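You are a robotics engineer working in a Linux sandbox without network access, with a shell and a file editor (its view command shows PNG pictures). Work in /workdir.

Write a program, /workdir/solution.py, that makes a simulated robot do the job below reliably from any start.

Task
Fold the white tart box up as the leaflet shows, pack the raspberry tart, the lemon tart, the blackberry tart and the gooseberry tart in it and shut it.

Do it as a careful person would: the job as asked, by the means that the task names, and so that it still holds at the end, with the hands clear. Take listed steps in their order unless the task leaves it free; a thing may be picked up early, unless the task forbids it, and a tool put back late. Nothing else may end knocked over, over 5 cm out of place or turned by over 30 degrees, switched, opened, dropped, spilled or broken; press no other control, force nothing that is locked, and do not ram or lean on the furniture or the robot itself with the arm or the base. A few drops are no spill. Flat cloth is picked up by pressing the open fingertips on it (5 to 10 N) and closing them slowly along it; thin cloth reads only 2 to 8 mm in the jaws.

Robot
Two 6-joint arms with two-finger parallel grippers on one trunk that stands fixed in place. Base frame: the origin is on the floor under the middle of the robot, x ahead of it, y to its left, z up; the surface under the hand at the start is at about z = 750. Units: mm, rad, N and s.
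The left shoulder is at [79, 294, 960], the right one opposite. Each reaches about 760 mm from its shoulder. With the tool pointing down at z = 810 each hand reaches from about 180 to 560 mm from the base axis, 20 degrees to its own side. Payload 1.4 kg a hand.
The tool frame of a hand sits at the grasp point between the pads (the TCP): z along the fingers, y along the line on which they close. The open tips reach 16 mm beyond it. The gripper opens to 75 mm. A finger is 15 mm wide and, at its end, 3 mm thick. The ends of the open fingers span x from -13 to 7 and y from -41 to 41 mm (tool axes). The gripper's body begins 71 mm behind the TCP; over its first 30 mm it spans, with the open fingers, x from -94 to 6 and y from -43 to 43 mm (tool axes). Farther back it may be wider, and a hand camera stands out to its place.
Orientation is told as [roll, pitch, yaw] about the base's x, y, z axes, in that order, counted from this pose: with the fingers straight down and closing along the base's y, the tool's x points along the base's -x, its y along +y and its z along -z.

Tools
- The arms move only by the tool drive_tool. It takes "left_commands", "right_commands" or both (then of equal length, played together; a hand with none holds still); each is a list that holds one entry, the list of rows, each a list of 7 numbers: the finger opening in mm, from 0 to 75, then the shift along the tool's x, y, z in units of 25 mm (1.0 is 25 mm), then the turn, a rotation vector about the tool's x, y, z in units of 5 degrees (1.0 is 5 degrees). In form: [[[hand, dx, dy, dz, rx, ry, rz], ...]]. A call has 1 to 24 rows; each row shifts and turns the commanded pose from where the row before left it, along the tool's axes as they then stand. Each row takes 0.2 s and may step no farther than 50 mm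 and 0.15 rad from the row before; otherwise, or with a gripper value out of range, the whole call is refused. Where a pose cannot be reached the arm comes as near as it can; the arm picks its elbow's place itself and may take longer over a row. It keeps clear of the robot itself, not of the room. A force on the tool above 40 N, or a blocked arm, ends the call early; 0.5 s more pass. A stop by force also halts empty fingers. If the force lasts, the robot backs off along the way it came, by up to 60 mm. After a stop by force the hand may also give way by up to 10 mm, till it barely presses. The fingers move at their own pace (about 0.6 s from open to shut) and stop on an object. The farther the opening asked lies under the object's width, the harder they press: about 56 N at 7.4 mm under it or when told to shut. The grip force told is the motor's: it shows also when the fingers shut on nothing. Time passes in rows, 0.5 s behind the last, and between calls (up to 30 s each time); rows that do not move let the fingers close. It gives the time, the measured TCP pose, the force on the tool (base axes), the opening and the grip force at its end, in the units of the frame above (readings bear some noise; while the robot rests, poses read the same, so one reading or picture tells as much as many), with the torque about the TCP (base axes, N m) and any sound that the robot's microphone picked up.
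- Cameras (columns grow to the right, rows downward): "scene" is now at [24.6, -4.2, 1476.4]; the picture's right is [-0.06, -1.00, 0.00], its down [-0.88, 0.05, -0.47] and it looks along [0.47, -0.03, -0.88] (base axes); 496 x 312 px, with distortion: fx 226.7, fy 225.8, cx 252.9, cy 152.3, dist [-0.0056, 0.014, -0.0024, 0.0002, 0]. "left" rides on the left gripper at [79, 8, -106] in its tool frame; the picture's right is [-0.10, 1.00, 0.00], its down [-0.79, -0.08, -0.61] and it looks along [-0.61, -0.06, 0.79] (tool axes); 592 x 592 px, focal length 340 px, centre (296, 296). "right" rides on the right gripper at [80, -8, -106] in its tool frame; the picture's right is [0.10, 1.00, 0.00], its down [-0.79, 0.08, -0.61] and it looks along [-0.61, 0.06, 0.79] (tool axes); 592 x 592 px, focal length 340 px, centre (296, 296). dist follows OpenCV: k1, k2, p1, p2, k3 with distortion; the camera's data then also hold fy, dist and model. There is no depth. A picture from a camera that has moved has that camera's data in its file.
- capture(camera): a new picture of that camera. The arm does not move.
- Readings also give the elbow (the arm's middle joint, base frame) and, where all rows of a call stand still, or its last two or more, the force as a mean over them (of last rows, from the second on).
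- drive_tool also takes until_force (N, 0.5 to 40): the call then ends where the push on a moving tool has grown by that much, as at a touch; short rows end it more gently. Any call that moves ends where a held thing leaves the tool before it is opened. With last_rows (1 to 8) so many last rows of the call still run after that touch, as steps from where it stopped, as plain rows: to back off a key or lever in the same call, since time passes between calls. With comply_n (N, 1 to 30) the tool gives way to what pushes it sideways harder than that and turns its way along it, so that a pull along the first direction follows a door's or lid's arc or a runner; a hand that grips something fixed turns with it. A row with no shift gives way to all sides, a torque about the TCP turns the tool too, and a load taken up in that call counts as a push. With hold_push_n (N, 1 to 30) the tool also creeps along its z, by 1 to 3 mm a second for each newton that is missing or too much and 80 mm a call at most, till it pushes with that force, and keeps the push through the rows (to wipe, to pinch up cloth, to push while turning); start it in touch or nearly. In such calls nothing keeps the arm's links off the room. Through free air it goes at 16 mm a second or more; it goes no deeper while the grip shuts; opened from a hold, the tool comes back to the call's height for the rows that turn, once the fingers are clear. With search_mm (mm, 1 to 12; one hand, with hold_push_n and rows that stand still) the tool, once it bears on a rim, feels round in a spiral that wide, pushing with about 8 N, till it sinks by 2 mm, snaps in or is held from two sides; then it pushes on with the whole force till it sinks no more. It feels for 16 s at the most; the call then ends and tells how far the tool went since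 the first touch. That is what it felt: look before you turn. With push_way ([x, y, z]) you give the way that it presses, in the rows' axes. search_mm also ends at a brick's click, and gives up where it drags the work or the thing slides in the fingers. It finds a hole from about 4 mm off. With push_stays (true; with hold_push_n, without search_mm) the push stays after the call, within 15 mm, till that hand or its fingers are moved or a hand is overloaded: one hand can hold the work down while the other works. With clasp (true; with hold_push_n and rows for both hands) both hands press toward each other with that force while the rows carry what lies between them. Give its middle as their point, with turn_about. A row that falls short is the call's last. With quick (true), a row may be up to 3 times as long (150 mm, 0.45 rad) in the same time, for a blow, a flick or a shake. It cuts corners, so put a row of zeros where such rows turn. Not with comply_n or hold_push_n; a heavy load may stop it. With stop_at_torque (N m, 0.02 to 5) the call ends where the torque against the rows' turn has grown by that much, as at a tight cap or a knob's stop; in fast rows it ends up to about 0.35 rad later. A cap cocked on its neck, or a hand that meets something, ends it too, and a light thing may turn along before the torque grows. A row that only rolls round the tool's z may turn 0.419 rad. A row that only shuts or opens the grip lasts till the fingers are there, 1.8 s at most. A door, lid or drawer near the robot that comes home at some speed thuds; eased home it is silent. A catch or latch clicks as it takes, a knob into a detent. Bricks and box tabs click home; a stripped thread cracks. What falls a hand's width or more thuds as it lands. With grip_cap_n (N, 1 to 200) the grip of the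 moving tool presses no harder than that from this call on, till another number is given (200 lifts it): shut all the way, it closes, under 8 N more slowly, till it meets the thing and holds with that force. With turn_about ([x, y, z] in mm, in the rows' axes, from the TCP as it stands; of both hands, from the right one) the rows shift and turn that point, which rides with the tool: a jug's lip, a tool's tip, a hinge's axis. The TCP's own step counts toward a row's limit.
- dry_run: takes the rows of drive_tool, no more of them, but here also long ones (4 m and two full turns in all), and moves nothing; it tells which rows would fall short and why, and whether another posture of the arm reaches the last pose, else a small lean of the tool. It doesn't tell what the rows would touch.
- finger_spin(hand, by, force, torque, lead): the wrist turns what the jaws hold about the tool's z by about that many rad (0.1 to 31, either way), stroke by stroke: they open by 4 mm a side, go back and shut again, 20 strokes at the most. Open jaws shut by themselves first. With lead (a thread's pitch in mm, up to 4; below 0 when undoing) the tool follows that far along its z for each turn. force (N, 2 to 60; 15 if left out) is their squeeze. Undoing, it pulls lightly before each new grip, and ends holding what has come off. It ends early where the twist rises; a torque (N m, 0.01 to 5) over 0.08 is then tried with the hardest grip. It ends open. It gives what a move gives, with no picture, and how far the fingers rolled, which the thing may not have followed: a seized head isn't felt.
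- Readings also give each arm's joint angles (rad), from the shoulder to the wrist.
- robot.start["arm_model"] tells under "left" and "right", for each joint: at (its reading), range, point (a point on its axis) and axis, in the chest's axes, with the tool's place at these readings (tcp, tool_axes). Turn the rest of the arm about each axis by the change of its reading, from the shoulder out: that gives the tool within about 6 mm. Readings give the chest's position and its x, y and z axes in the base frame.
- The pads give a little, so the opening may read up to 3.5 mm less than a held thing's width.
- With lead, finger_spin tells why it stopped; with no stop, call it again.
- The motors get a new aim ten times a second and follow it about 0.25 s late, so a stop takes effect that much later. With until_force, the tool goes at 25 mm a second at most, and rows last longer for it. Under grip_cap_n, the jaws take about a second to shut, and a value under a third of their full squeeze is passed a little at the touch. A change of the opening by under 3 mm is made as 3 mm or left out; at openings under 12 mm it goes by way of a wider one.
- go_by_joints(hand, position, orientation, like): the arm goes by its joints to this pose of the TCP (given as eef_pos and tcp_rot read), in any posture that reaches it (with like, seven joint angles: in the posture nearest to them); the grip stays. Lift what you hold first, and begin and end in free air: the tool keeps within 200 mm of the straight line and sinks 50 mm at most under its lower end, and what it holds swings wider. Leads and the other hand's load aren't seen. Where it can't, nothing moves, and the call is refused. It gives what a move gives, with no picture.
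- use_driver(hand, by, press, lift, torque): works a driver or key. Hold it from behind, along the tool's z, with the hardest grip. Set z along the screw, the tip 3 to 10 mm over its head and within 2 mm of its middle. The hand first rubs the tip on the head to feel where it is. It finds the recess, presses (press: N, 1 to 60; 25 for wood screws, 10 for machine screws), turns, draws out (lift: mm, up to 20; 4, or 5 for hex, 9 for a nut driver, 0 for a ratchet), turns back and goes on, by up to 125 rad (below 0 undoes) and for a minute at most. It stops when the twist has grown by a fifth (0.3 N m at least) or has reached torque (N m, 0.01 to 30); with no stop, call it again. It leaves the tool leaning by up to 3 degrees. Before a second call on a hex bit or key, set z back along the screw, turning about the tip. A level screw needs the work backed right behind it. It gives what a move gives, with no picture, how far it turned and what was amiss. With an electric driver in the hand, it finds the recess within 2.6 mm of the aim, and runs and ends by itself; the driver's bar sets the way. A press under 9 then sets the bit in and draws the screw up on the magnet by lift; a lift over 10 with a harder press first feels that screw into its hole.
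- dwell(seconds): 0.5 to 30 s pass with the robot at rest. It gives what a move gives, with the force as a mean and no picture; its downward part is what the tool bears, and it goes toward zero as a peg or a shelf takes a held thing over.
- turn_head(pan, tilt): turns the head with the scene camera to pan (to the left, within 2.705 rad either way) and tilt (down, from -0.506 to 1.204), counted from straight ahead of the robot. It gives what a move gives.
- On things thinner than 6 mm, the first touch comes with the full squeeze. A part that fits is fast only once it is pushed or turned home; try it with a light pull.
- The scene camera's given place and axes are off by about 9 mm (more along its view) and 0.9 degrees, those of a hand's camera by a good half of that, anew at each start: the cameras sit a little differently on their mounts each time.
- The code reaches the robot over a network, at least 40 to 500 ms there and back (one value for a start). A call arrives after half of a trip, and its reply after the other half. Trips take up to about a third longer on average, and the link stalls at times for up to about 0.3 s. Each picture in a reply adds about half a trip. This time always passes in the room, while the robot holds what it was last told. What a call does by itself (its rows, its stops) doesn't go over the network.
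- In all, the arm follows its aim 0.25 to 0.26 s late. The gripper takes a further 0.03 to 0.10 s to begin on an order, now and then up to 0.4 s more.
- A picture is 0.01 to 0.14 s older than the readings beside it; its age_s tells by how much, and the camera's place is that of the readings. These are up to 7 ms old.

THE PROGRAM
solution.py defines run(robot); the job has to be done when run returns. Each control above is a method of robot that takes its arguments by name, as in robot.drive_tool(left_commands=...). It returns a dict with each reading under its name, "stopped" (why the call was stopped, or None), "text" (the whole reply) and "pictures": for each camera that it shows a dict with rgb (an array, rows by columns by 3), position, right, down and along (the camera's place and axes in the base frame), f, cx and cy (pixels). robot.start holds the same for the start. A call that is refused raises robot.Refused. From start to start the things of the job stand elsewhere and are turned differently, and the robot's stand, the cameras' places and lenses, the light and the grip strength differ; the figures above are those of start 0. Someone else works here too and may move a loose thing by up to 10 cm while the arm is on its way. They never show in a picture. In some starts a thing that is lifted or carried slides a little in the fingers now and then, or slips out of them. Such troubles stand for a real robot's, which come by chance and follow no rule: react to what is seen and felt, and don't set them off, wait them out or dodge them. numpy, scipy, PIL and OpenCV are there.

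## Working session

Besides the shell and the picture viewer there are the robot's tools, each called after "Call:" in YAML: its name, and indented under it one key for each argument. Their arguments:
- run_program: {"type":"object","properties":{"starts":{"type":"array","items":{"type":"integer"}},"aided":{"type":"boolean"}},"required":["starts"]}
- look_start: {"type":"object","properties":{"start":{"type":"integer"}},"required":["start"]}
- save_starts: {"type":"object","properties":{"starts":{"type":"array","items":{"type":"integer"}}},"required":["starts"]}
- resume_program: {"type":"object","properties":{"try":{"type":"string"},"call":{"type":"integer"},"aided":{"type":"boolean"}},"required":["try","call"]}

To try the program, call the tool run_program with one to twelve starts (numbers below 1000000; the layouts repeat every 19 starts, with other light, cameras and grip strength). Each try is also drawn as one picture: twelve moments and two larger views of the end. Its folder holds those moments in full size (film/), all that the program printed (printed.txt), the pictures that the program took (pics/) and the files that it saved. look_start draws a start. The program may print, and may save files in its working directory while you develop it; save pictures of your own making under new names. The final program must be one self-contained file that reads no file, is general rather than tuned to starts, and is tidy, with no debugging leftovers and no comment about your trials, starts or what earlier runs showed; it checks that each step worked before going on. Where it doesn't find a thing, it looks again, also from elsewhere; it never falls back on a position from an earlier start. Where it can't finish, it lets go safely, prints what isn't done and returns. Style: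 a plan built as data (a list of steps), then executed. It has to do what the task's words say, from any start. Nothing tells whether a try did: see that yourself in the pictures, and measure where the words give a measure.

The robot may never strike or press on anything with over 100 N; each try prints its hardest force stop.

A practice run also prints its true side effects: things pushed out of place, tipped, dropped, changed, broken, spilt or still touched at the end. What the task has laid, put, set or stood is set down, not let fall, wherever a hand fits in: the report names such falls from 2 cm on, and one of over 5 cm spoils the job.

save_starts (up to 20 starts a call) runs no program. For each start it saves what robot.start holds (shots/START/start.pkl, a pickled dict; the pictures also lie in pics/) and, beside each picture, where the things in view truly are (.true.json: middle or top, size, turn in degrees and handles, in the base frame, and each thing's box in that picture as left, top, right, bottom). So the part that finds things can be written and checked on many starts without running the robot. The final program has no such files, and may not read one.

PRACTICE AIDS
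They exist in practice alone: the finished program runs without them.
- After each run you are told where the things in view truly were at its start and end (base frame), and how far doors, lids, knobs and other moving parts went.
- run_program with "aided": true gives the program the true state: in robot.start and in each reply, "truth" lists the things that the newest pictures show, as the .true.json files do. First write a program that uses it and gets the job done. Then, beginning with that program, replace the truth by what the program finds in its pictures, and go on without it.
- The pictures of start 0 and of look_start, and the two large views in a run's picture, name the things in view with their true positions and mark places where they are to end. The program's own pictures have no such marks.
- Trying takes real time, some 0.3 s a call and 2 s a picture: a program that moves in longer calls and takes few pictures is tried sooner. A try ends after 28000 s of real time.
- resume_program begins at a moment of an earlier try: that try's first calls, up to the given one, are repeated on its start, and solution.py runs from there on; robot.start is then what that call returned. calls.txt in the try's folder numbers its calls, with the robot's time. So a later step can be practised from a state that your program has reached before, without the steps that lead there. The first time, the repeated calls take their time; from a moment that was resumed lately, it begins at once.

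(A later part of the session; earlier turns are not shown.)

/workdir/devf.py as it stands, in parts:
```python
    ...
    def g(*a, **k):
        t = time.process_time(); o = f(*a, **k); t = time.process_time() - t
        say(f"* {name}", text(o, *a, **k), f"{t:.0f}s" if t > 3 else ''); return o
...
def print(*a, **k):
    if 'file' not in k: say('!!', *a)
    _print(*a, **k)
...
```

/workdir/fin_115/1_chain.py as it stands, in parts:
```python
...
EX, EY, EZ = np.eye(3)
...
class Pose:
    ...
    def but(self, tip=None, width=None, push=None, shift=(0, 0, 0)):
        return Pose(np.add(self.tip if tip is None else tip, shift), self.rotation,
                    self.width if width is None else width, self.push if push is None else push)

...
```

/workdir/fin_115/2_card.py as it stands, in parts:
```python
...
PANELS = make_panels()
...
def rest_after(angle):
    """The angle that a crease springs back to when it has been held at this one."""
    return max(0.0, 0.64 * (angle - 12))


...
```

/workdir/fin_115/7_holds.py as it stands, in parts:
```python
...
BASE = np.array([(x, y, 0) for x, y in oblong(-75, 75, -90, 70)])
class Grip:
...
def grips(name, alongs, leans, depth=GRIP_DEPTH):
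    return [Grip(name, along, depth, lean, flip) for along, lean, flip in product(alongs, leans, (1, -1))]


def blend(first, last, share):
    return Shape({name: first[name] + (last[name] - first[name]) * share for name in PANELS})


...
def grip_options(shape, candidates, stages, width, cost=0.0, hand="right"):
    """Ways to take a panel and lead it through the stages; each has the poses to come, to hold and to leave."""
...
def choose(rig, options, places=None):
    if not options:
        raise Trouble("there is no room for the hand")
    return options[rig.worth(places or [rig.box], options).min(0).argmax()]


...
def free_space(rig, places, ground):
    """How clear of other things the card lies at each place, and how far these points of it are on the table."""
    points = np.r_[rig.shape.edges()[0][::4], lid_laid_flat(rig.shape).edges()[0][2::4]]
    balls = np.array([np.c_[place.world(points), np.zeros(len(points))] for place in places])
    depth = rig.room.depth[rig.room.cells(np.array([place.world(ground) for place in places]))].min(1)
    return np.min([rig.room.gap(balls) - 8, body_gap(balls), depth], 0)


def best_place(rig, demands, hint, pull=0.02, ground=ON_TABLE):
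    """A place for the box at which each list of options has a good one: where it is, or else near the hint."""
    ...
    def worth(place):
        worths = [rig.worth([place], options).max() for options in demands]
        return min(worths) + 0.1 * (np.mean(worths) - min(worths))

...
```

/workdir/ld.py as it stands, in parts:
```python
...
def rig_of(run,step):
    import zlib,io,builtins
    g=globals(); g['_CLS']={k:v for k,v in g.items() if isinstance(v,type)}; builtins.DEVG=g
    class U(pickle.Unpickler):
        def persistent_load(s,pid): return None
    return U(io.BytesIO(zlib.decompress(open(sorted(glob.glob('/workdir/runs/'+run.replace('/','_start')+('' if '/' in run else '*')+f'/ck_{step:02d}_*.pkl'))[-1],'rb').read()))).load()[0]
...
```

```bash
cd /workdir && sed -i -E "s/fold_flap\(rig, name, [0-9]+, WINGS\[name\]\)/fold_flap(rig, name, 116, WINGS[name])/" fin/8_steps.py; cat > t_w2.py <<'E'
from ld import *
top=int(sys.argv[1]); hint=eval(sys.argv[2])
for run in sys.argv[3:]:
    rig=rig_of(run,10); name='near wing'; shape=rig.shape; options=[]
    toward_flap = np.sign(PANELS[name].axis @ -EY)
    candidates = grips(name, [toward_flap * along for along in (-30, -5, 20, 40)], range(-60, 61, 12), 18)
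    for ahead, raised in product((0, 25), (-8, 0, 15, 30)):
        first = shape.but({name: shape[name] + ahead})
        last = shape.but({name: top + 4, "back wall": shape["back wall"] + raised})
        stages = [first, blend(first, last, 0.5), last, shape.but({name: max(rest_after(top), first[name])})]
        options += grip_options(shape, candidates, stages, 72, ahead / 8 + abs(raised) / 6)
    p=best_place(rig,[options],hint,0.015,BASE); o=choose(rig,options,[p]); g=o.detail[0]
    print(run,p.values.round(),round(rig.worth([p],options).max()),'cost',round(o.cost),g.along,g.lean,g.flip,round(o.detail[1][2]['back wall']),round(free_space(rig,[p],BASE)[0]))
E
python3 t_w2.py 140 "(410,-130,-15)" 115/15 115/10 115/17 115/16 115/3 114/4 114/6 114/18 > /tmp/a & python3 t_w2.py 148 "(410,-130,-15)" 115/15 115/10 115/17 115/16 115/3 114/4 114/6 114/18 > /tmp/b; wait; cat /tmp/a /tmp/b
```

```text
115/15 [ 536. -226.  -80.] 18 cost 2 5.0 -36 -1 37 29
115/10 [510. -78. -70.] 18 cost 2 5.0 -36 -1 35 8
115/17 [514. -66. -69.] 18 cost 2 5.0 -36 -1 35 14
115/16 [ 533. -143.  -79.] 18 cost 2 5.0 -36 -1 36 7
115/3 [ 515. -100.  -70.] 18 cost 2 5.0 -36 -1 34 13
114/4 [441.  30. -37.] 19 cost 1 5.0 -24 -1 34 28
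114/6 [ 516. -179.  -72.] 19 cost 1 5.0 -24 -1 33 12
114/18 [481.  29. -54.] 18 cost 2 5.0 -36 -1 34 10
115/15 [ 536. -226.  -80.] 17 cost 3 5.0 -36 -1 37 29
115/10 [510. -78. -70.] 17 cost 3 5.0 -36 -1 35 8
115/17 [514. -66. -69.] 17 cost 3 5.0 -36 -1 35 14
115/16 [ 533. -143.  -79.] 17 cost 3 5.0 -36 -1 36 7
115/3 [ 515. -100.  -70.] 17 cost 3 5.0 -36 -1 34 13
114/4 [441.  30. -37.] 18 cost 2 5.0 -24 -1 34 28
114/6 [ 516. -179.  -72.] 18 cost 2 5.0 -24 -1 33 12
114/18 [481.  29. -54.] 17 cost 3 5.0 -36 -1 34 10
```

```bash
cd /workdir; wc -l fin/*; cat fin/9_plan*; cat fin/8_steps*
```

```text
   243 fin/1_chain.py
   137 fin/2_card.py
   329 fin/3_vision.py
   144 fin/4_room.py
   126 fin/5_arm.py
   323 fin/6_rig.py
   218 fin/7_holds.py
   853 fin/8_steps.py
    78 fin/9_plan.py
  2451 total
# ---------------------------------------------------------------- the plan

# wanted: the least angles that creases must keep for the step to count; moved: the creases that it may leave anywhere;
# look: how to see what a failed attempt has left, if the usual way does not serve.
Step = namedtuple("Step", "name action arguments wanted moved look", defaults=[(), {}, (), None])
EARS = ("far front ear", "far back ear", "near back ear", "near front ear")
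PLAN = [
    Step("find the blank and the tarts", find_things),
    Step("learn the arms' errors", calibrate),
    Step("stand one side up", stand_sides, (1,), moved=SIDES),
    Step("stand the other side up", stand_sides, (2,), moved=SIDES),
    Step("turn the four ears in", fold_ears, (EARS,), dict.fromkeys(EARS, 60)),
    Step("raise the front wall", tip_box, ("front wall", 78, 96, 35, (390, -275, 5)), {"front wall": 24}),
    Step("lock the inner wall", hem, moved=("front wall", "wall top", "inner wall")),
    Step("raise the back wall", raise_back_wall, (), {"back wall": 18}),
    *(Step(f"start the {name}", start_wing, (name,), {name: 48}) for name in WINGS),
    *(Step(f"press the {name} in", press_wing, (name,), {name: 92}, HINGES) for name in WINGS),
    Step("fold the flap in", fold_flap, ("flap", 96, SHUTTING_PLACE), {"flap": 44}),
    Step("set the box ready", make_ready),
    *(Step(f"pack the {name} tart", pack, (name,)) for name in FILLINGS),
    Step("see that all four are in", check_tarts),
    Step("shut the lid", shut_lid, look=see_lid),
]


def let_go(rig):
    """Opens the hands where they are and draws them back into free air."""
    for hand, arm in rig.arms.items():
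        arm.holding = False
        if not rig.is_parked(hand):
            with suppress(Trouble):
                pose = rig.where(hand)
                wide = pose.but(width=min(max(pose.width + 14, 60), 75))
                rig.go(hand, pose.but(width=pose.width + 14), wide, rest=3, cap=200)
                rig.go(hand, wide.back(45), wide.back(45).but(shift=25 * EZ), speed=10)


def recover(rig, step):
    """Lets go and looks how things stand; says whether that has become clear."""
    let_go(rig)
    names = [name for name in (*step.wanted, *step.moved) if name not in SIDES + EARS or rig.shape[name] < 77]
    unsure = {name: (-22 if name in EARS else 0, step.wanted.get(name, 74) + 28) for name in names}
    with suppress(Trouble):
        if step.look:
            step.look(rig)
        elif rig.tints:
            rig.survey(unsure)
            rig.inspect(unsure, 20, 6)
        return True
    return False


def carry_out(rig, step):
    """Tries a step until it is seen to have worked; says whether it has."""
    for attempt in range(5):
        rig.attempt = attempt
        try:
            step.action(rig, *step.arguments)
        except Trouble as trouble:
            print(f"{step.name}: {trouble}")
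            if not (recover(rig, step) and step.wanted):
                continue
        if all(rig.shape[name] >= least - 2 * attempt for name, least in step.wanted.items()):
            return True
    return False


def run(robot):
    rig = Rig(robot)
    for i, step in enumerate(PLAN):
        if not carry_out(rig, step):
            let_go(rig)
            print("Not done:", "; ".join(rest.name for rest in PLAN[i:]))
            break
    else:
        print("The box is folded, packed and shut.")
    with suppress(Trouble):
        rig.park(*HANDS)
# ---------------------------------------------------------------- getting ready


def find_tarts(rig, view):
    """Finds the baking sheet and the tarts that are not packed yet in the head's picture."""
    discs = [disc for disc in find_discs(view, np.array([420, 0]), 450, TABLE + RIM, 0.26)
             if rig.room.depth[rig.room.cells(disc.middle)] > -20]

    def tarts_round(middle):
        near = [disc for disc in discs if np.linalg.norm(disc.middle - middle) < 85]
        return sum(max((likeness(disc, name) for disc in near), default=0) for name in FILLINGS)

    if rig.sheet is None:
        if not discs:
            raise Trouble("there are no tarts to be seen")
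        middles = [(one.middle + other.middle) / 2 for one, other in product(discs, discs)]
        rig.sheet, rig.tarts = rig.room.find_sheet(view, Frame(*max(middles, key=tarts_round)[:2], 0)), {}
    seen = name_tarts(discs, dict.fromkeys(FILLINGS, rig.sheet.origin) | rig.all_tarts())
    rig.tarts |= {name: middle for name, middle in seen.items() if name not in rig.packed}
    rig.sort_things()


def find_things(rig):
    """Finds the flat blank, the table and the tarts."""
    rig.park(*HANDS)
    for pan, swing in ((-0.1, 60), (-0.35, 180), (0.15, 180)):
        rig.call("turn_head", pan=pan, tilt=1.1)
        rig.room = rig.eye = rig.sheet = None
        with suppress(Trouble):
            find_tarts(rig, rig.survey(reach=260, swing=swing))
            if len(rig.tarts) == len(FILLINGS):
                return
    raise Trouble("the blank and the four tarts are not all to be seen")


def viewpoints(rig, hand):
    """Six poses, all turned differently, from which a hand's camera sees the flat blank."""
    chance, foot = np.random.default_rng(1), rig.box.local(rig.arms[hand].chain.points[0])
    for spin in np.linspace(-80, 80, 6):
        options = []
        for x, y, lean, pitch, roll, slant, far in chance.uniform((-70, -170, 0, -10, -20, 17, 190),
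                                                                 (70, 150, 25, 15, 20, 40, 320), (60, 7)):
            facing = np.degrees(np.arctan2(y - foot[1], x - foot[0]))
            rotation = attitude(facing, lean) @ DOWN @ about(EZ, spin) @ about(EX, roll) @ attitude(0, pitch)
            tip = np.array([x, y, 0]) - rotation @ (far * np.array([-sin(slant), 0, cos(slant)]) + CAMERA)
            if tip[2] > 55:
                options.append(Option(hand, far / 100, [Pose(tip, rotation, 75)]))
        best = options[(np.minimum(rig.comfort([rig.box], options, 35)[0], 30) - [one.cost for one in options]).argmax()]
        yield best.poses[0]


def calibrate(rig):
    """Learns where the hands and cameras truly are, from pictures of the flat blank."""
    rig.eye = None
    rig.survey()
    guess = rig.box
    for hand in HANDS[::-1]:
        arm, pictures = rig.arms[hand], []
        arm.sightings, tints = [], []
        for pose in viewpoints(rig, hand):
            rig.travel(hand, pose)
            view = rig.view(hand)
            pictures.append(view.rgb)
            view.spread = np.repeat([0.05, 12.0], 3)
            fit = align(view, guess, rig.shape, 60, 12)
            view.pose, view.spread = fit.pose, np.repeat([0.1, 30.0], 3)
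            fit = Fit(view, fit.box, rig.shape, [0.01] * 3).refine(4, 2, 2)
            if fit.share > 0.75 and fit.length > 250:
                arm.add_sighting(arm.joints(rig.reply), fit)
                tints.append((view.wood, view.white))
        pixels = find_finger_tips(pictures)
        arm.tips = None if pixels is None else ((view.focal, view.centre), pixels, rig.width(hand))
        rig.park(hand)
        if len(arm.sightings) < 3:
            raise Trouble(f"the {hand} hand has seen too little of the blank")
        rig.tints[hand] = np.median(tints, 0)
    view = rig.survey()
    if rig.box.distance(guess) > 8:
        raise Trouble("the blank has moved")
    rig.box = fit_errors(list(rig.arms.values()), guess)
    view.spread = np.repeat([0.02, 12.0], 3)
    rig.eye = Fit(view, rig.box, rig.shape, [0.01] * 3).refine(30, 20, 12, 7, 4, 4).pose
    find_tarts(rig, rig.survey(reach=10, swing=2))


# ---------------------------------------------------------------- the sides


class Pinch:
    """A hand over a flat side wall, with one finger on the base and the other beyond the wall's edge."""

    def __init__(self, grip):
        panel = PANELS[grip.name]
        self.grip, self.out, self.axis, self.length = grip, panel.out, panel.axis, panel.length
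        self.hinge = panel.hinge + panel.axis * grip.along + EZ * CARD / 2
        self.rotation = grip.on(Shape({grip.name: 90})).rotation

    def pose(self, inside, roll, width, height=0, press=0, jaws=None):
        """The inner tip stands so far inside the crease, and the hand is rolled about it."""
        tilt = about(self.axis, roll)
        return Pose(self.hinge - inside * self.out + height * EZ + tilt @ self.out * width / 2, tilt @ self.rotation,
                    width if jaws is None else jaws, -press * EZ)

    def span(self, inside, angle, overlap, length=None):
        """Roll and opening for the wall at this angle, with its edge (or a point nearer) so far up the outer finger."""
        x, z = np.array([cos(angle), sin(angle)]) * (length or self.length) + (inside, 0)
        width = np.sqrt(x * x + z * z - overlap * overlap)
        return np.degrees(np.arctan2(z, x) - np.arctan2(overlap, width)), width

    def biting(self, angle, overlap, width=None, out=0):
        """The upright hand with the wall's edge so far up its outer finger."""
        width = overlap / np.tan(np.radians(angle)) + CARD / sin(angle) if width is None else width
        edge = self.hinge + self.out * (self.length * cos(angle) + CARD / 2 * sin(angle))
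        return Pose(edge + self.out * (out - width / 2) + EZ * (self.length * sin(angle) - CARD - overlap), self.rotation, width)


def pinch_options(rig, sides):
    options = []
    for side in sides:
        for grip in grips(side, (-45, -22, 0, 22, 45), (-12, 0, 12)):
            pinch = Pinch(grip)
            poses = [pinch.pose(20, 0, 75, 30), pinch.pose(20, -2, 75), pinch.pose(14, 34, 58),
                     grip.around(Shape({side: 50}), Shape({side: 90}), 50).back(45)]
            if min(rig.shape.but({side: 0}).gap(pose.balls()[8:], family(side)) for pose in poses) > 3:
                cost = abs(grip.along) / 10 + abs(grip.lean) / 2
                options += [Option(hand, cost + (hand == "left") * 2, poses, pinch) for hand in HANDS]
    return options


def nick(rig, hand, pinch, angle):
    """Pinches a wall by its edge and rolls the hand, so that the crease keeps a first bend."""
    flat, press = angle < 5, 14
    roll, overlap, squeeze = (-2.2, 0, 13) if flat else (-0.5, pinch.length * sin(angle) + 0.5, 8)
    top = 38 + 1.2 * angle
    rig.go(hand, pinch.pose(20, roll, 75, 6), speed=6, rest=2)
    rig.glance(hand, 12, 3)
    rig.go(hand, pinch.pose(20, roll, 75, 5), rest=1)
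    rig.settle(hand)
    rig.go(hand, pinch.pose(20, roll, 75), pinch.pose(20, roll, 75, press=press), speed=3, rest=2)
    press += np.clip(0.6 * (22 - rig.reply[hand + "_contact_force"][2]), -4, 6)
    closing = [pinch.pose(20 + flat * (width - 75) / 4, roll, width, press=press) for width in (72, 69, *range(68, 59, -1))]
    rig.go(hand, *closing[:2], speed=99, cap=200)
    rig.go(hand, *(pose.but(width=0) for pose in closing[2:]), speed=99, rest=2, cap=squeeze)
    width = rig.width(hand)
    inside = width - pinch.length * cos(angle)
    if inside > 5:
        path = [pinch.pose(inside, early, width, 0, press, 0) for early in np.arange(roll, 3, 0.6)]
        path += [pinch.pose(inside, *pinch.span(inside, now, overlap), 0, press, 0) for now in np.arange(angle + 6, top + 1, 2)]
        rig.go(hand, *path, speed=99, rest=20)
        roll = pinch.span(inside, top, overlap)[0]
    inside = max(inside, 5)
    opening = np.linspace(rig.width(hand), 75, 5)[1:]
    rig.go(hand, *(pinch.pose(inside, roll, width, press=8) for width in opening), speed=99, cap=200)
    rig.go(hand, pinch.pose(inside, roll, 75), pinch.pose(inside, roll, 75, 8), pinch.pose(inside, 0, 75, 8),
           pinch.pose(20, 0, 75, 30), spin=5)
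    rig.shape = rig.shape.but({pinch.grip.name: rest_after(top)})


def bite(rig, hand, pinch, angle):
    """Shuts the upright jaws on a wall that stands up a little, which draws it upright between them."""
    overlap, grip = min(pinch.length * sin(angle) - 4, 14), pinch.grip
    width = pinch.biting(angle, overlap).width
    rig.go(hand, pinch.biting(angle, overlap, 75, 10), speed=5, rest=1)
    rig.go(hand, pinch.biting(angle, overlap, width + 6, 3), speed=4, rest=2, cap=200)
    path = [pinch.biting(now, overlap) for now in (angle, angle, *np.arange(angle, 88.1, 2))]
    rig.go(hand, *(pose.but(width=(pose.width - 12) * (pose.width > 24)) for pose in path), speed=99)
    rig.pause(4)
    rig.shape = rig.shape.but({grip.name: 50 if rig.width(hand) > 1 else angle})
    let_side_go(rig, hand, Grip(grip.name, grip.along, pinch.length - overlap, grip.lean, grip.flip))


def raise_side(rig, sides):
    """Brings the handiest of these side walls a stage further up."""
    options = pinch_options(rig, sides)
    if max(rig.shape[side] for side in SIDES) > 35:
        ground = np.r_[ON_TABLE * [1, 0.8, 1], [PANELS[sides[0]].out * 150]]
        arrange(rig, [options], (385, -225, -10), ground=ground)
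    for i, option in enumerate(options):
        pinch = option.detail
        depth = rig.room.depth[rig.room.cells(rig.box.world(pinch.hinge + 57 * pinch.out))]
        options[i] = option._replace(cost=option.cost + 2 * max(0, 5 - depth) - rig.shape[pinch.grip.name])
    hand, _, poses, pinch = choose(rig, options)
    side = pinch.grip.name
    rig.park(OTHER[hand])
    rig.travel(hand, poses[0])
    rig.sight(hand)
    (bite if rig.shape[side] > 14.5 else nick)(rig, hand, pinch, rig.shape[side])
    rig.inspect({side: (0, 64)})


def fold_side(rig, side):
    """Folds a side wall far over, so that it springs back upright."""
    stages = [rig.shape.but({side: angle}) for angle in (90, 120, 150, 88)]
    options = grip_options(rig.shape, grips(side, (-45, -20, 0, 20, 45), range(-40, 41, 10), 28), stages, 56)
    option = take_side_to(rig, options, (385, -230, -10) if side == "far side" else (360, -215, -20))
    hand, grip = option.hand, option.detail[0]
    lead(rig, hand, grip, stages[0], stages[2], 4, press=4)
    rig.pause(8)
    lead(rig, hand, grip, stages[2], stages[3], 7, press=2)
    leave(rig, hand, grip.on(stages[3]))
    rig.shape = rig.shape.but({side: 87} | dict.fromkeys(family(side)[1:], -14))
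    rig.inspect({side: (44, 100)})


def stand_sides(rig, count):
    """Works on the side walls until so many of them stand."""
    for _ in range(10):
        low = sorted((side for side in SIDES if rig.shape[side] < 80), key=lambda side: -rig.shape[side])
        if len(low) <= len(SIDES) - count:
            return
        if rig.shape[low[0]] > 35:
            fold_side(rig, low[0])
        else:
            raise_side(rig, low)
    raise Trouble("the side wall does not stay up")


def ear_options(rig, ear):
    """Holds on an ear from above. Where the fingers widen toward the crease, they keep farther from it."""
    side, up = PANELS[ear].parent, PANELS[ear].axis @ PANELS[PANELS[ear].parent].out
< truncated lines 310-636 >
....linspace(0, 1, 12)]
    return [pose.but(width=TART_JAWS, shift=EZ * np.interp(np.abs(pose.tip[:2]).max(), (140, 180), (OVER_WALL, 34)))
            for pose in poses]


def best_route(rig, name):
    picks = pick_options(rig, name)
    places = place_options(rig, name, picks)
    if not places:
        raise Trouble(f"the {name} tart is out of reach")
    options = []
    for i in np.argsort(-rig.worth([rig.box], places)[0])[:12]:
        place = places[i]
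        alike = sorted((pick for pick in picks if (pick.hand, pick.detail) == (place.hand, place.detail)),
                       key=lambda pick: pick.cost)[:8]
        for pick in alike:
            way = route(pick.poses[1], place.poses[1])
            turning = np.linalg.norm(rotvec(way[0].rotation.T @ way[-1].rotation))
            gap = rig.shape.gap(np.array([pose.but(width=55).balls() for pose in way])).min()
            options.append(Option(place.hand, place.cost + pick.cost - alike[0].cost + turning + 2 * max(0, 12 - gap),
                                  way + place.poses[1:], (pick.poses[1], place.poses[1])))
    return options[rig.worth([rig.box], options, -20)[0].argmax()]


def spot_tarts(rig, hand, near):
    """The tarts that a hand's camera sees about this point, in the box frame as that hand has it."""
    view, offset = rig.view(hand), rig.arms[hand].offset
    discs = [disc._replace(middle=disc.middle + offset)
             for disc in find_discs(view, rig.box.world(near) - offset, 130, TABLE + RIM - offset[2], 0.35)]
    return {name: rig.box.local(middle) for name, middle in name_tarts(discs, rig.all_tarts()).items()}


def follow_tart(rig, hand, name):
    """Looks at a tart from above; says how far it is from where it was thought to be."""
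    middle = rig.box.local(rig.tarts[name])
    seen = spot_tarts(rig, hand, middle).get(name)
    if seen is None:
        raise Trouble(f"the {name} tart is not where it should be")
    rig.tarts[name] = rig.box.world(seen)
    if np.abs(seen[:2] - SLOTS[name]).max() < 16:
        rig.packed[name] = seen
    return (seen - middle) * [1, 1, 0]


def holds_tart(rig, hand):
    return rig.width(hand) < 55 and (rig.width(hand) > TART_JAWS + 1.5 or rig.reply[hand + "_gripper_force"] > 1)


def make_ready(rig):
    """Slides the box to where the tarts can be set in and, if one place serves for both, the lid be shut."""
    find_tarts(rig, rig.survey())
    demands = [place_options(rig, name, pick_options(rig, name)) for name in FILLINGS if name not in rig.packed]
    demands = [options for options in demands if options]
    place = best_place(rig, demands + lid_demands(rig), SHUTTING_PLACE, 0.03, BASE)
    if min(rig.worth([place], options).max() for options in demands) < 5:
        place = best_place(rig, demands, SHUTTING_PLACE, 0.02, BASE)
    bring(rig, place)


def pack(rig, name):
    """Takes a tart gently by its rim and sets it in its place in the box."""
    rig.tarts[name] = rig.all_tarts()[name]
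    rig.packed.pop(name, None)
    find_tarts(rig, rig.survey())
    rig.inspect({})
    hand, _, _, (pick, place) = best_route(rig, name)
    rig.park(OTHER[hand])
    rig.travel(hand, pick.but(shift=(OVER_WALL + 15) * EZ))
    for height, most in ((50, 25), (24, 12)):
        shift = follow_tart(rig, hand, name)
        if name in rig.packed:
            return
        if np.linalg.norm(shift) > most:
            raise Trouble(f"the {name} tart has moved")
        pick = pick.but(shift=shift)
        rig.go(hand, pick.but(shift=height * EZ), speed=10, rest=1)
    rig.settle(hand, within=3)
    rig.go(hand, pick, speed=6, rest=1)
    rig.go(hand, pick.but(width=pick.width - 6), rest=1, cap=TART_GRIP)
    rig.go(hand, pick.but(width=TART_JAWS), rest=14)
    if not holds_tart(rig, hand):
        raise Trouble(f"the {name} tart is not in the jaws")
    carry_tart(rig, hand, name, pick, place)
    follow_tart(rig, hand, name)
    if name not in rig.packed:
        raise Trouble(f"the {name} tart is not in its place")


def carry_tart(rig, hand, name, pick, place):
    """Takes the tart in the jaws to the box; if that goes wrong while it is still held, it is put back."""
    arm, way, box = rig.arms[hand], route(pick, place), rig.box
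    arm.holding = True
    try:
        rig.go(hand, way[0], speed=7)
        rig.go(hand, *way, speed=16, spin=5, rest=1)
        if not rig.glance(hand):
            lookout = choose(rig, [Option(hand, -rise / 3, [pose.but(shift=rise * EZ)])
                                   for pose in way[:-4:-1] for rise in (20, 55)]).poses[0]
            rig.go(hand, lookout, speed=12, rest=1)
            rig.sight(hand, 110, 25)
            rig.go(hand, lookout, way[-1], speed=12)
        set_down(rig, hand, place)
    except Trouble:
        rig.pause(2)
        if arm.holding and holds_tart(rig, hand):
            way = [pose.seen_from(rig.box, box) for pose in way]
            reached = np.argmin([np.linalg.norm(pose.tip - rig.goal(hand).tip) for pose in way])
            rig.go(hand, *way[reached::-1], speed=16, spin=5)
            set_down(rig, hand, pick.seen_from(rig.box, box))
        raise
    finally:
        rig.tarts[name] = rig.box.world(np.r_[rig.goal(hand).tip[:2], RIM])


def set_down(rig, hand, pose):
    """Lowers the tart in the jaws to this pose, lets it go and rises."""
    held = pose.but(width=TART_JAWS)
    rig.go(hand, held.but(shift=(rig.goal(hand).tip[2] - pose.tip[2]) * EZ), held.but(shift=30 * EZ), speed=8, rest=1)
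    rig.settle(hand, within=4)
    rig.go(hand, held.but(shift=8 * EZ), speed=6)
    rig.arms[hand].holding = False
    rig.go(hand, held, speed=3, rest=2)
    rig.go(hand, pose.but(width=62), rest=8)
    rig.go(hand, pose.but(width=62, shift=(OVER_WALL + 15) * EZ), speed=10, rest=1, cap=200)


def check_tarts(rig):
    """Looks into the box once more; a tart that is not seen in its place is seen to."""
    rig.inspect({})
    lookouts = [Option(hand, lean / 10, [at_tart(np.zeros(2), yaw, lean, 75).but(shift=130 * EZ)])
                for hand, yaw, lean in product(HANDS, range(0, 360, 30), TART_LEANS)]
    hand, _, (pose,), _ = choose(rig, [option for option in lookouts if rig.shape.gap(option.poses[0].balls()) > 25])
    rig.park(OTHER[hand])
    rig.travel(hand, pose)
    seen = spot_tarts(rig, hand, np.zeros(3))
    for name in FILLINGS:
        if name not in seen or np.abs(seen[name][:2] - SLOTS[name]).max() > 20:
            pack(rig, name)


# ---------------------------------------------------------------- the lid


def slanted(slope, sideways, yaw):
    """A hand whose fingers point down and by slope toward the box's front."""
    return about(EX, slope) @ about(EY, -sideways) @ attitude(yaw)


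def lid_options(rig):
    """Ways for a finger tip to raise the lid from behind and bring it over until the wings are between the sides."""
    wall, lid = rig.shape["back wall"], max(rig.shape["lid"], 0)
    rows = [(wall - 8, 0, 152, 0), (wall + 10, 3, 160, 0.1), (65, 8, 160, 0.3), (90, 12, 152, 0.5), (91, 30, 135, 0.6),
            (91, 48, 115, 0.7), (91, 62, 106, 0.8)]
    stages = [rig.shape.but({"back wall": np.clip(back, wall - 8, 91), "lid": max(over, lid)}) for back, over, _, _ in rows]
    options = []
    for yaw, first, middle, sideways in product(range(0, 360, 45), (60, 70), (30, 45), (0, 25, 40)):
        slopes = np.interp([row[3] for row in rows], (0, 0.5, 1), (first, middle, 30))
        poses = [Pose(stage.point("lid", (-25 * row[3], PANELS["lid"].hinge[1] - row[2], -2)), slanted(slope, sideways, yaw))
                 for stage, row, slope in zip(stages, rows, slopes)]
        gap = min(stage.gap(pose.but(shift=-4 * stage.places["lid"][0][:, 2]).balls()) for stage, pose in zip(stages, poses))
        if gap > -4:
            options.append(Option("right", (70 - first + 45 - middle) / 10, [poses[0].back(50)] + poses))
    return options


def stop_options(rig, hand, spot, slopes, way_in, lids):
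    """Ways to stand two finger tips against a wall from outside, clear of the lid at these angles."""
    options, stages = [], [rig.shape.but({"back wall": 90, "lid": lid, "flap": 55}) for lid in lids]
    for slope, yaw in product(slopes, (90, 270)):
        pose = Pose(spot, slanted(slope, 0, yaw), 50)
        gap = min(stage.gap(pose.balls()[8:]) for stage in stages)
        if gap > 8:
            options.append(Option(hand, max(0, 20 - gap) / 2, [pose.but(shift=shift) for shift in way_in] + [pose]))
    return options


def tuck_options(rig):
    """Ways for one finger to land on the flap and fold it behind the front wall, and for the other to take the lid down."""
    rest = min(rig.shape["flap"], 70)
    stages = (90, 62, rest), (87, 73, rest), (90, 71, 76), (90, 72, 90), (90, 72, 104), (90, 80, 97)
    spots = [with_lid(rig.shape, *angles).point("flap", PANELS["flap"].hinge * [0, 1, 0] - 24 * EY) for angles in stages]
    spots = [spots[0] + 25 * EZ, *spots, (0, 80, 57), (0, 95, 57), (0, 98, 100)]
    rows = list(zip(spots, [-30] * 7 + [-12, 3, 0], [60] * 8 + [74] * 2, (0, 0, 0, 1.5, 3, 4, 3, 2, 0, 0)))
    return [Option("left", abs(sideways) / 5,
                   [Pose(spot - about(EX, slope) @ EY * width / 2, slanted(slope, sideways, yaw), width, -push * EY)
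                    for spot, slope, width, push in rows])
            for sideways, yaw in product((-30, -15, 0, 15, 30, 45), (0, 180))]


def lid_demands(rig):
    return [lid_options(rig), tuck_options(rig),
            stop_options(rig, "left", (0, 96, 34), (-57, -54, -45, -38), [(0, 15, 30), (0, 8, 0)], (48, 55, 62)),
            stop_options(rig, "right", (0, -97, 38), (25, 35, 45), [(0, -35, 30), (0, -28, 0)], (78,))]


def with_lid(shape, *angles):
    return shape.but(dict(zip((*HINGES, "flap"), angles)))


def see_lid(rig):
    """Finds how the lid stands: roughly with the head's camera, then from nearby. No tart shows through a lid."""
    def doubt_lid():
        back, lid = (rig.shape[hinge] for hinge in HINGES)
        rig.other_shapes = [with_lid(rig.shape, min(back + more, 90), min(lid + more, 92)) for more in (-12, 12)]

    def merit(fit):
        lid = view.silhouette(fit.box, fit.shape, fit.pose, ["lid"])
        return fit.support() + votes[view.bright_part(fit.box, fit.shape, fit.pose)].sum() - 5 * (fillings & lid).sum()

    doubt_lid()
    rig.park(*HANDS)
    view, loose = rig.view("scene"), min(rig.shape["flap"], 58)
    fillings, votes = opened(view.tone < -0.5, 4), 0.4 * view.votes()
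    states = [(*angles, loose) for angles in product((31, 45), (0, 17, 34, 51, 68))]
    guesses = [with_lid(rig.shape, *state) for state in states + [(68, 45, loose), (86, 45, loose), (86, 68, loose), (87, 83, 100), (88, 92, 92)]]
    box = max((align(view, rig.box, guess, 130, 25) for guess in guesses), key=merit).box
    fit = max((Fit(view, box, guess, [8, 8, 3], dict.fromkeys(HINGES, 5.0)).refine(20, 14, 9, 6, 4, 3) for guess in guesses),
              key=merit)
    rig.box, rig.shape = fit.box, fit.shape
    doubt_lid()
    rig.inspect({name: (rig.shape[name] - 16, min(rig.shape[name] + 16, 96)) for name in HINGES})
    rig.other_shapes = []


def lower_lid(rig):
    """Brings the lid over with one hand while the other keeps the box from sliding, and guides the flap in."""
    lids, tucks, fronts, backs = demands = lid_demands(rig)
    if min(rig.worth([rig.box], options).max() for options in demands) < 5:
        arrange(rig, demands, SHUTTING_PLACE, 0.06, BASE)
    tuck = choose(rig, tucks)
    lid = choose(rig, beside(rig, lids, tuck._replace(poses=tuck.poses[:3]), slice(-1, None)))
    front, back = choose(rig, beside(rig, fronts, lid)), choose(rig, beside(rig, backs, tuck))
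    rig.park("right")
    rig.travel("left", front.poses[0])
    rig.expect_box("left")
    rig.go("left", *front.poses, speed=6, rest=1)
    if rig.lag("left") > 12:
        raise Trouble("the front wall is not where it should be")
    rig.travel("right", lid.poses[0])
    try:
        raise_lid(rig, lid.poses)
        rig.go("left", front.poses[-1].but(shift=(0, 45, 20)))
        rig.travel("left", tuck.poses[0], -1)
        rig.glance("left")
        rig.go("left", tuck.poses[0], rest=1)
        rig.settle("left", (1, 1, 1))
        rig.go("left", *tuck.poses[1:3], speed=6, rest=2)
        if rig.lag("left") > 14:
            rig.go("left", tuck.poses[0].but(shift=(0, 50, 0)), speed=12)
            raise Trouble("the flap is not where it should be")
    except Trouble:
        reached = np.argmin([np.linalg.norm(pose.tip - rig.goal("right").tip) for pose in lid.poses])
        rig.go("right", *lid.poses[reached::-1], speed=12, spin=5)
        rig.shape = with_lid(rig.shape, 43, 25)
        raise
    rig.shape = with_lid(rig.shape, 87, 73)
    rig.go("right", lid.poses[-1].but(shift=(0, -30, 30)))
    rig.travel("right", back.poses[0], -1)
    rig.go("right", *back.poses[1:], speed=8)
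    rig.go("left", *tuck.poses[3:5], speed=3, rest=2)
    rig.shape = with_lid(rig.shape, 90, 72, 90)
    rig.glance("left", 10, 3)
    rig.go("left", tuck.poses[5], speed=3, rest=1)
    rig.settle("left", (0, 1, 1))
    rig.go("left", *tuck.poses[6:9], speed=3, spin=3, rest=8)
    rig.go("right", *back.poses[::-1], speed=8)
    rig.go("left", tuck.poses[9], speed=6)
    rig.shape = with_lid(rig.shape, 88, 92, 92)


def raise_lid(rig, poses):
    """Pushes the lid up and over with the right hand, and feels whether a wing catches."""
    for part in (poses[1:-3], *([pose] for pose in poses[-3:])):
        rig.go("right", *part, speed=8, spin=4, rest=2)
        if rig.lag("right") > 13:
            raise Trouble("a wing has caught on the box")
    rig.shape = with_lid(rig.shape, 90, max(62, rig.shape["lid"]))


def press_lid(rig):
    """Presses the lid down level with a finger tip."""
    spots = [Pose((0, 58, 51), slanted(slope, sideways, yaw))
             for slope, sideways, yaw in product((0, -20), (0, 20, 40), range(0, 360, 45))]
    hand, _, (above, level), _ = choose(rig, [Option(hand, 30 * (1 + spot.rotation[2, 2]), [spot.but(shift=60 * EZ), spot])
                                              for spot in spots for hand in HANDS])
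    rig.park(OTHER[hand])
    rig.travel(hand, above)
    rig.go(hand, level, speed=5, rest=2)
    rig.go(hand, level.but(push=-4 * EZ), rest=12)
    rig.go(hand, level.but(shift=14 * EZ), speed=5)
    rig.go(hand, above)
    rig.shape = with_lid(rig.shape, 88, 92, 92)


def is_tucked(shape):
    return shape["flap"] >= 80 and shape["back wall"] + shape["lid"] > 150


def shut_lid(rig):
    """Shuts the lid from wherever it stands, and looks whether it has stayed shut."""
    for action in (lower_lid, press_lid)[is_tucked(rig.shape):]:
        action(rig)
        see_lid(rig)
        if not is_tucked(rig.shape):
            raise Trouble("the flap is not inside the front wall")
    if sum(rig.shape[hinge] for hinge in HINGES) < 177 - rig.attempt:
        raise Trouble("the lid does not lie level")
```

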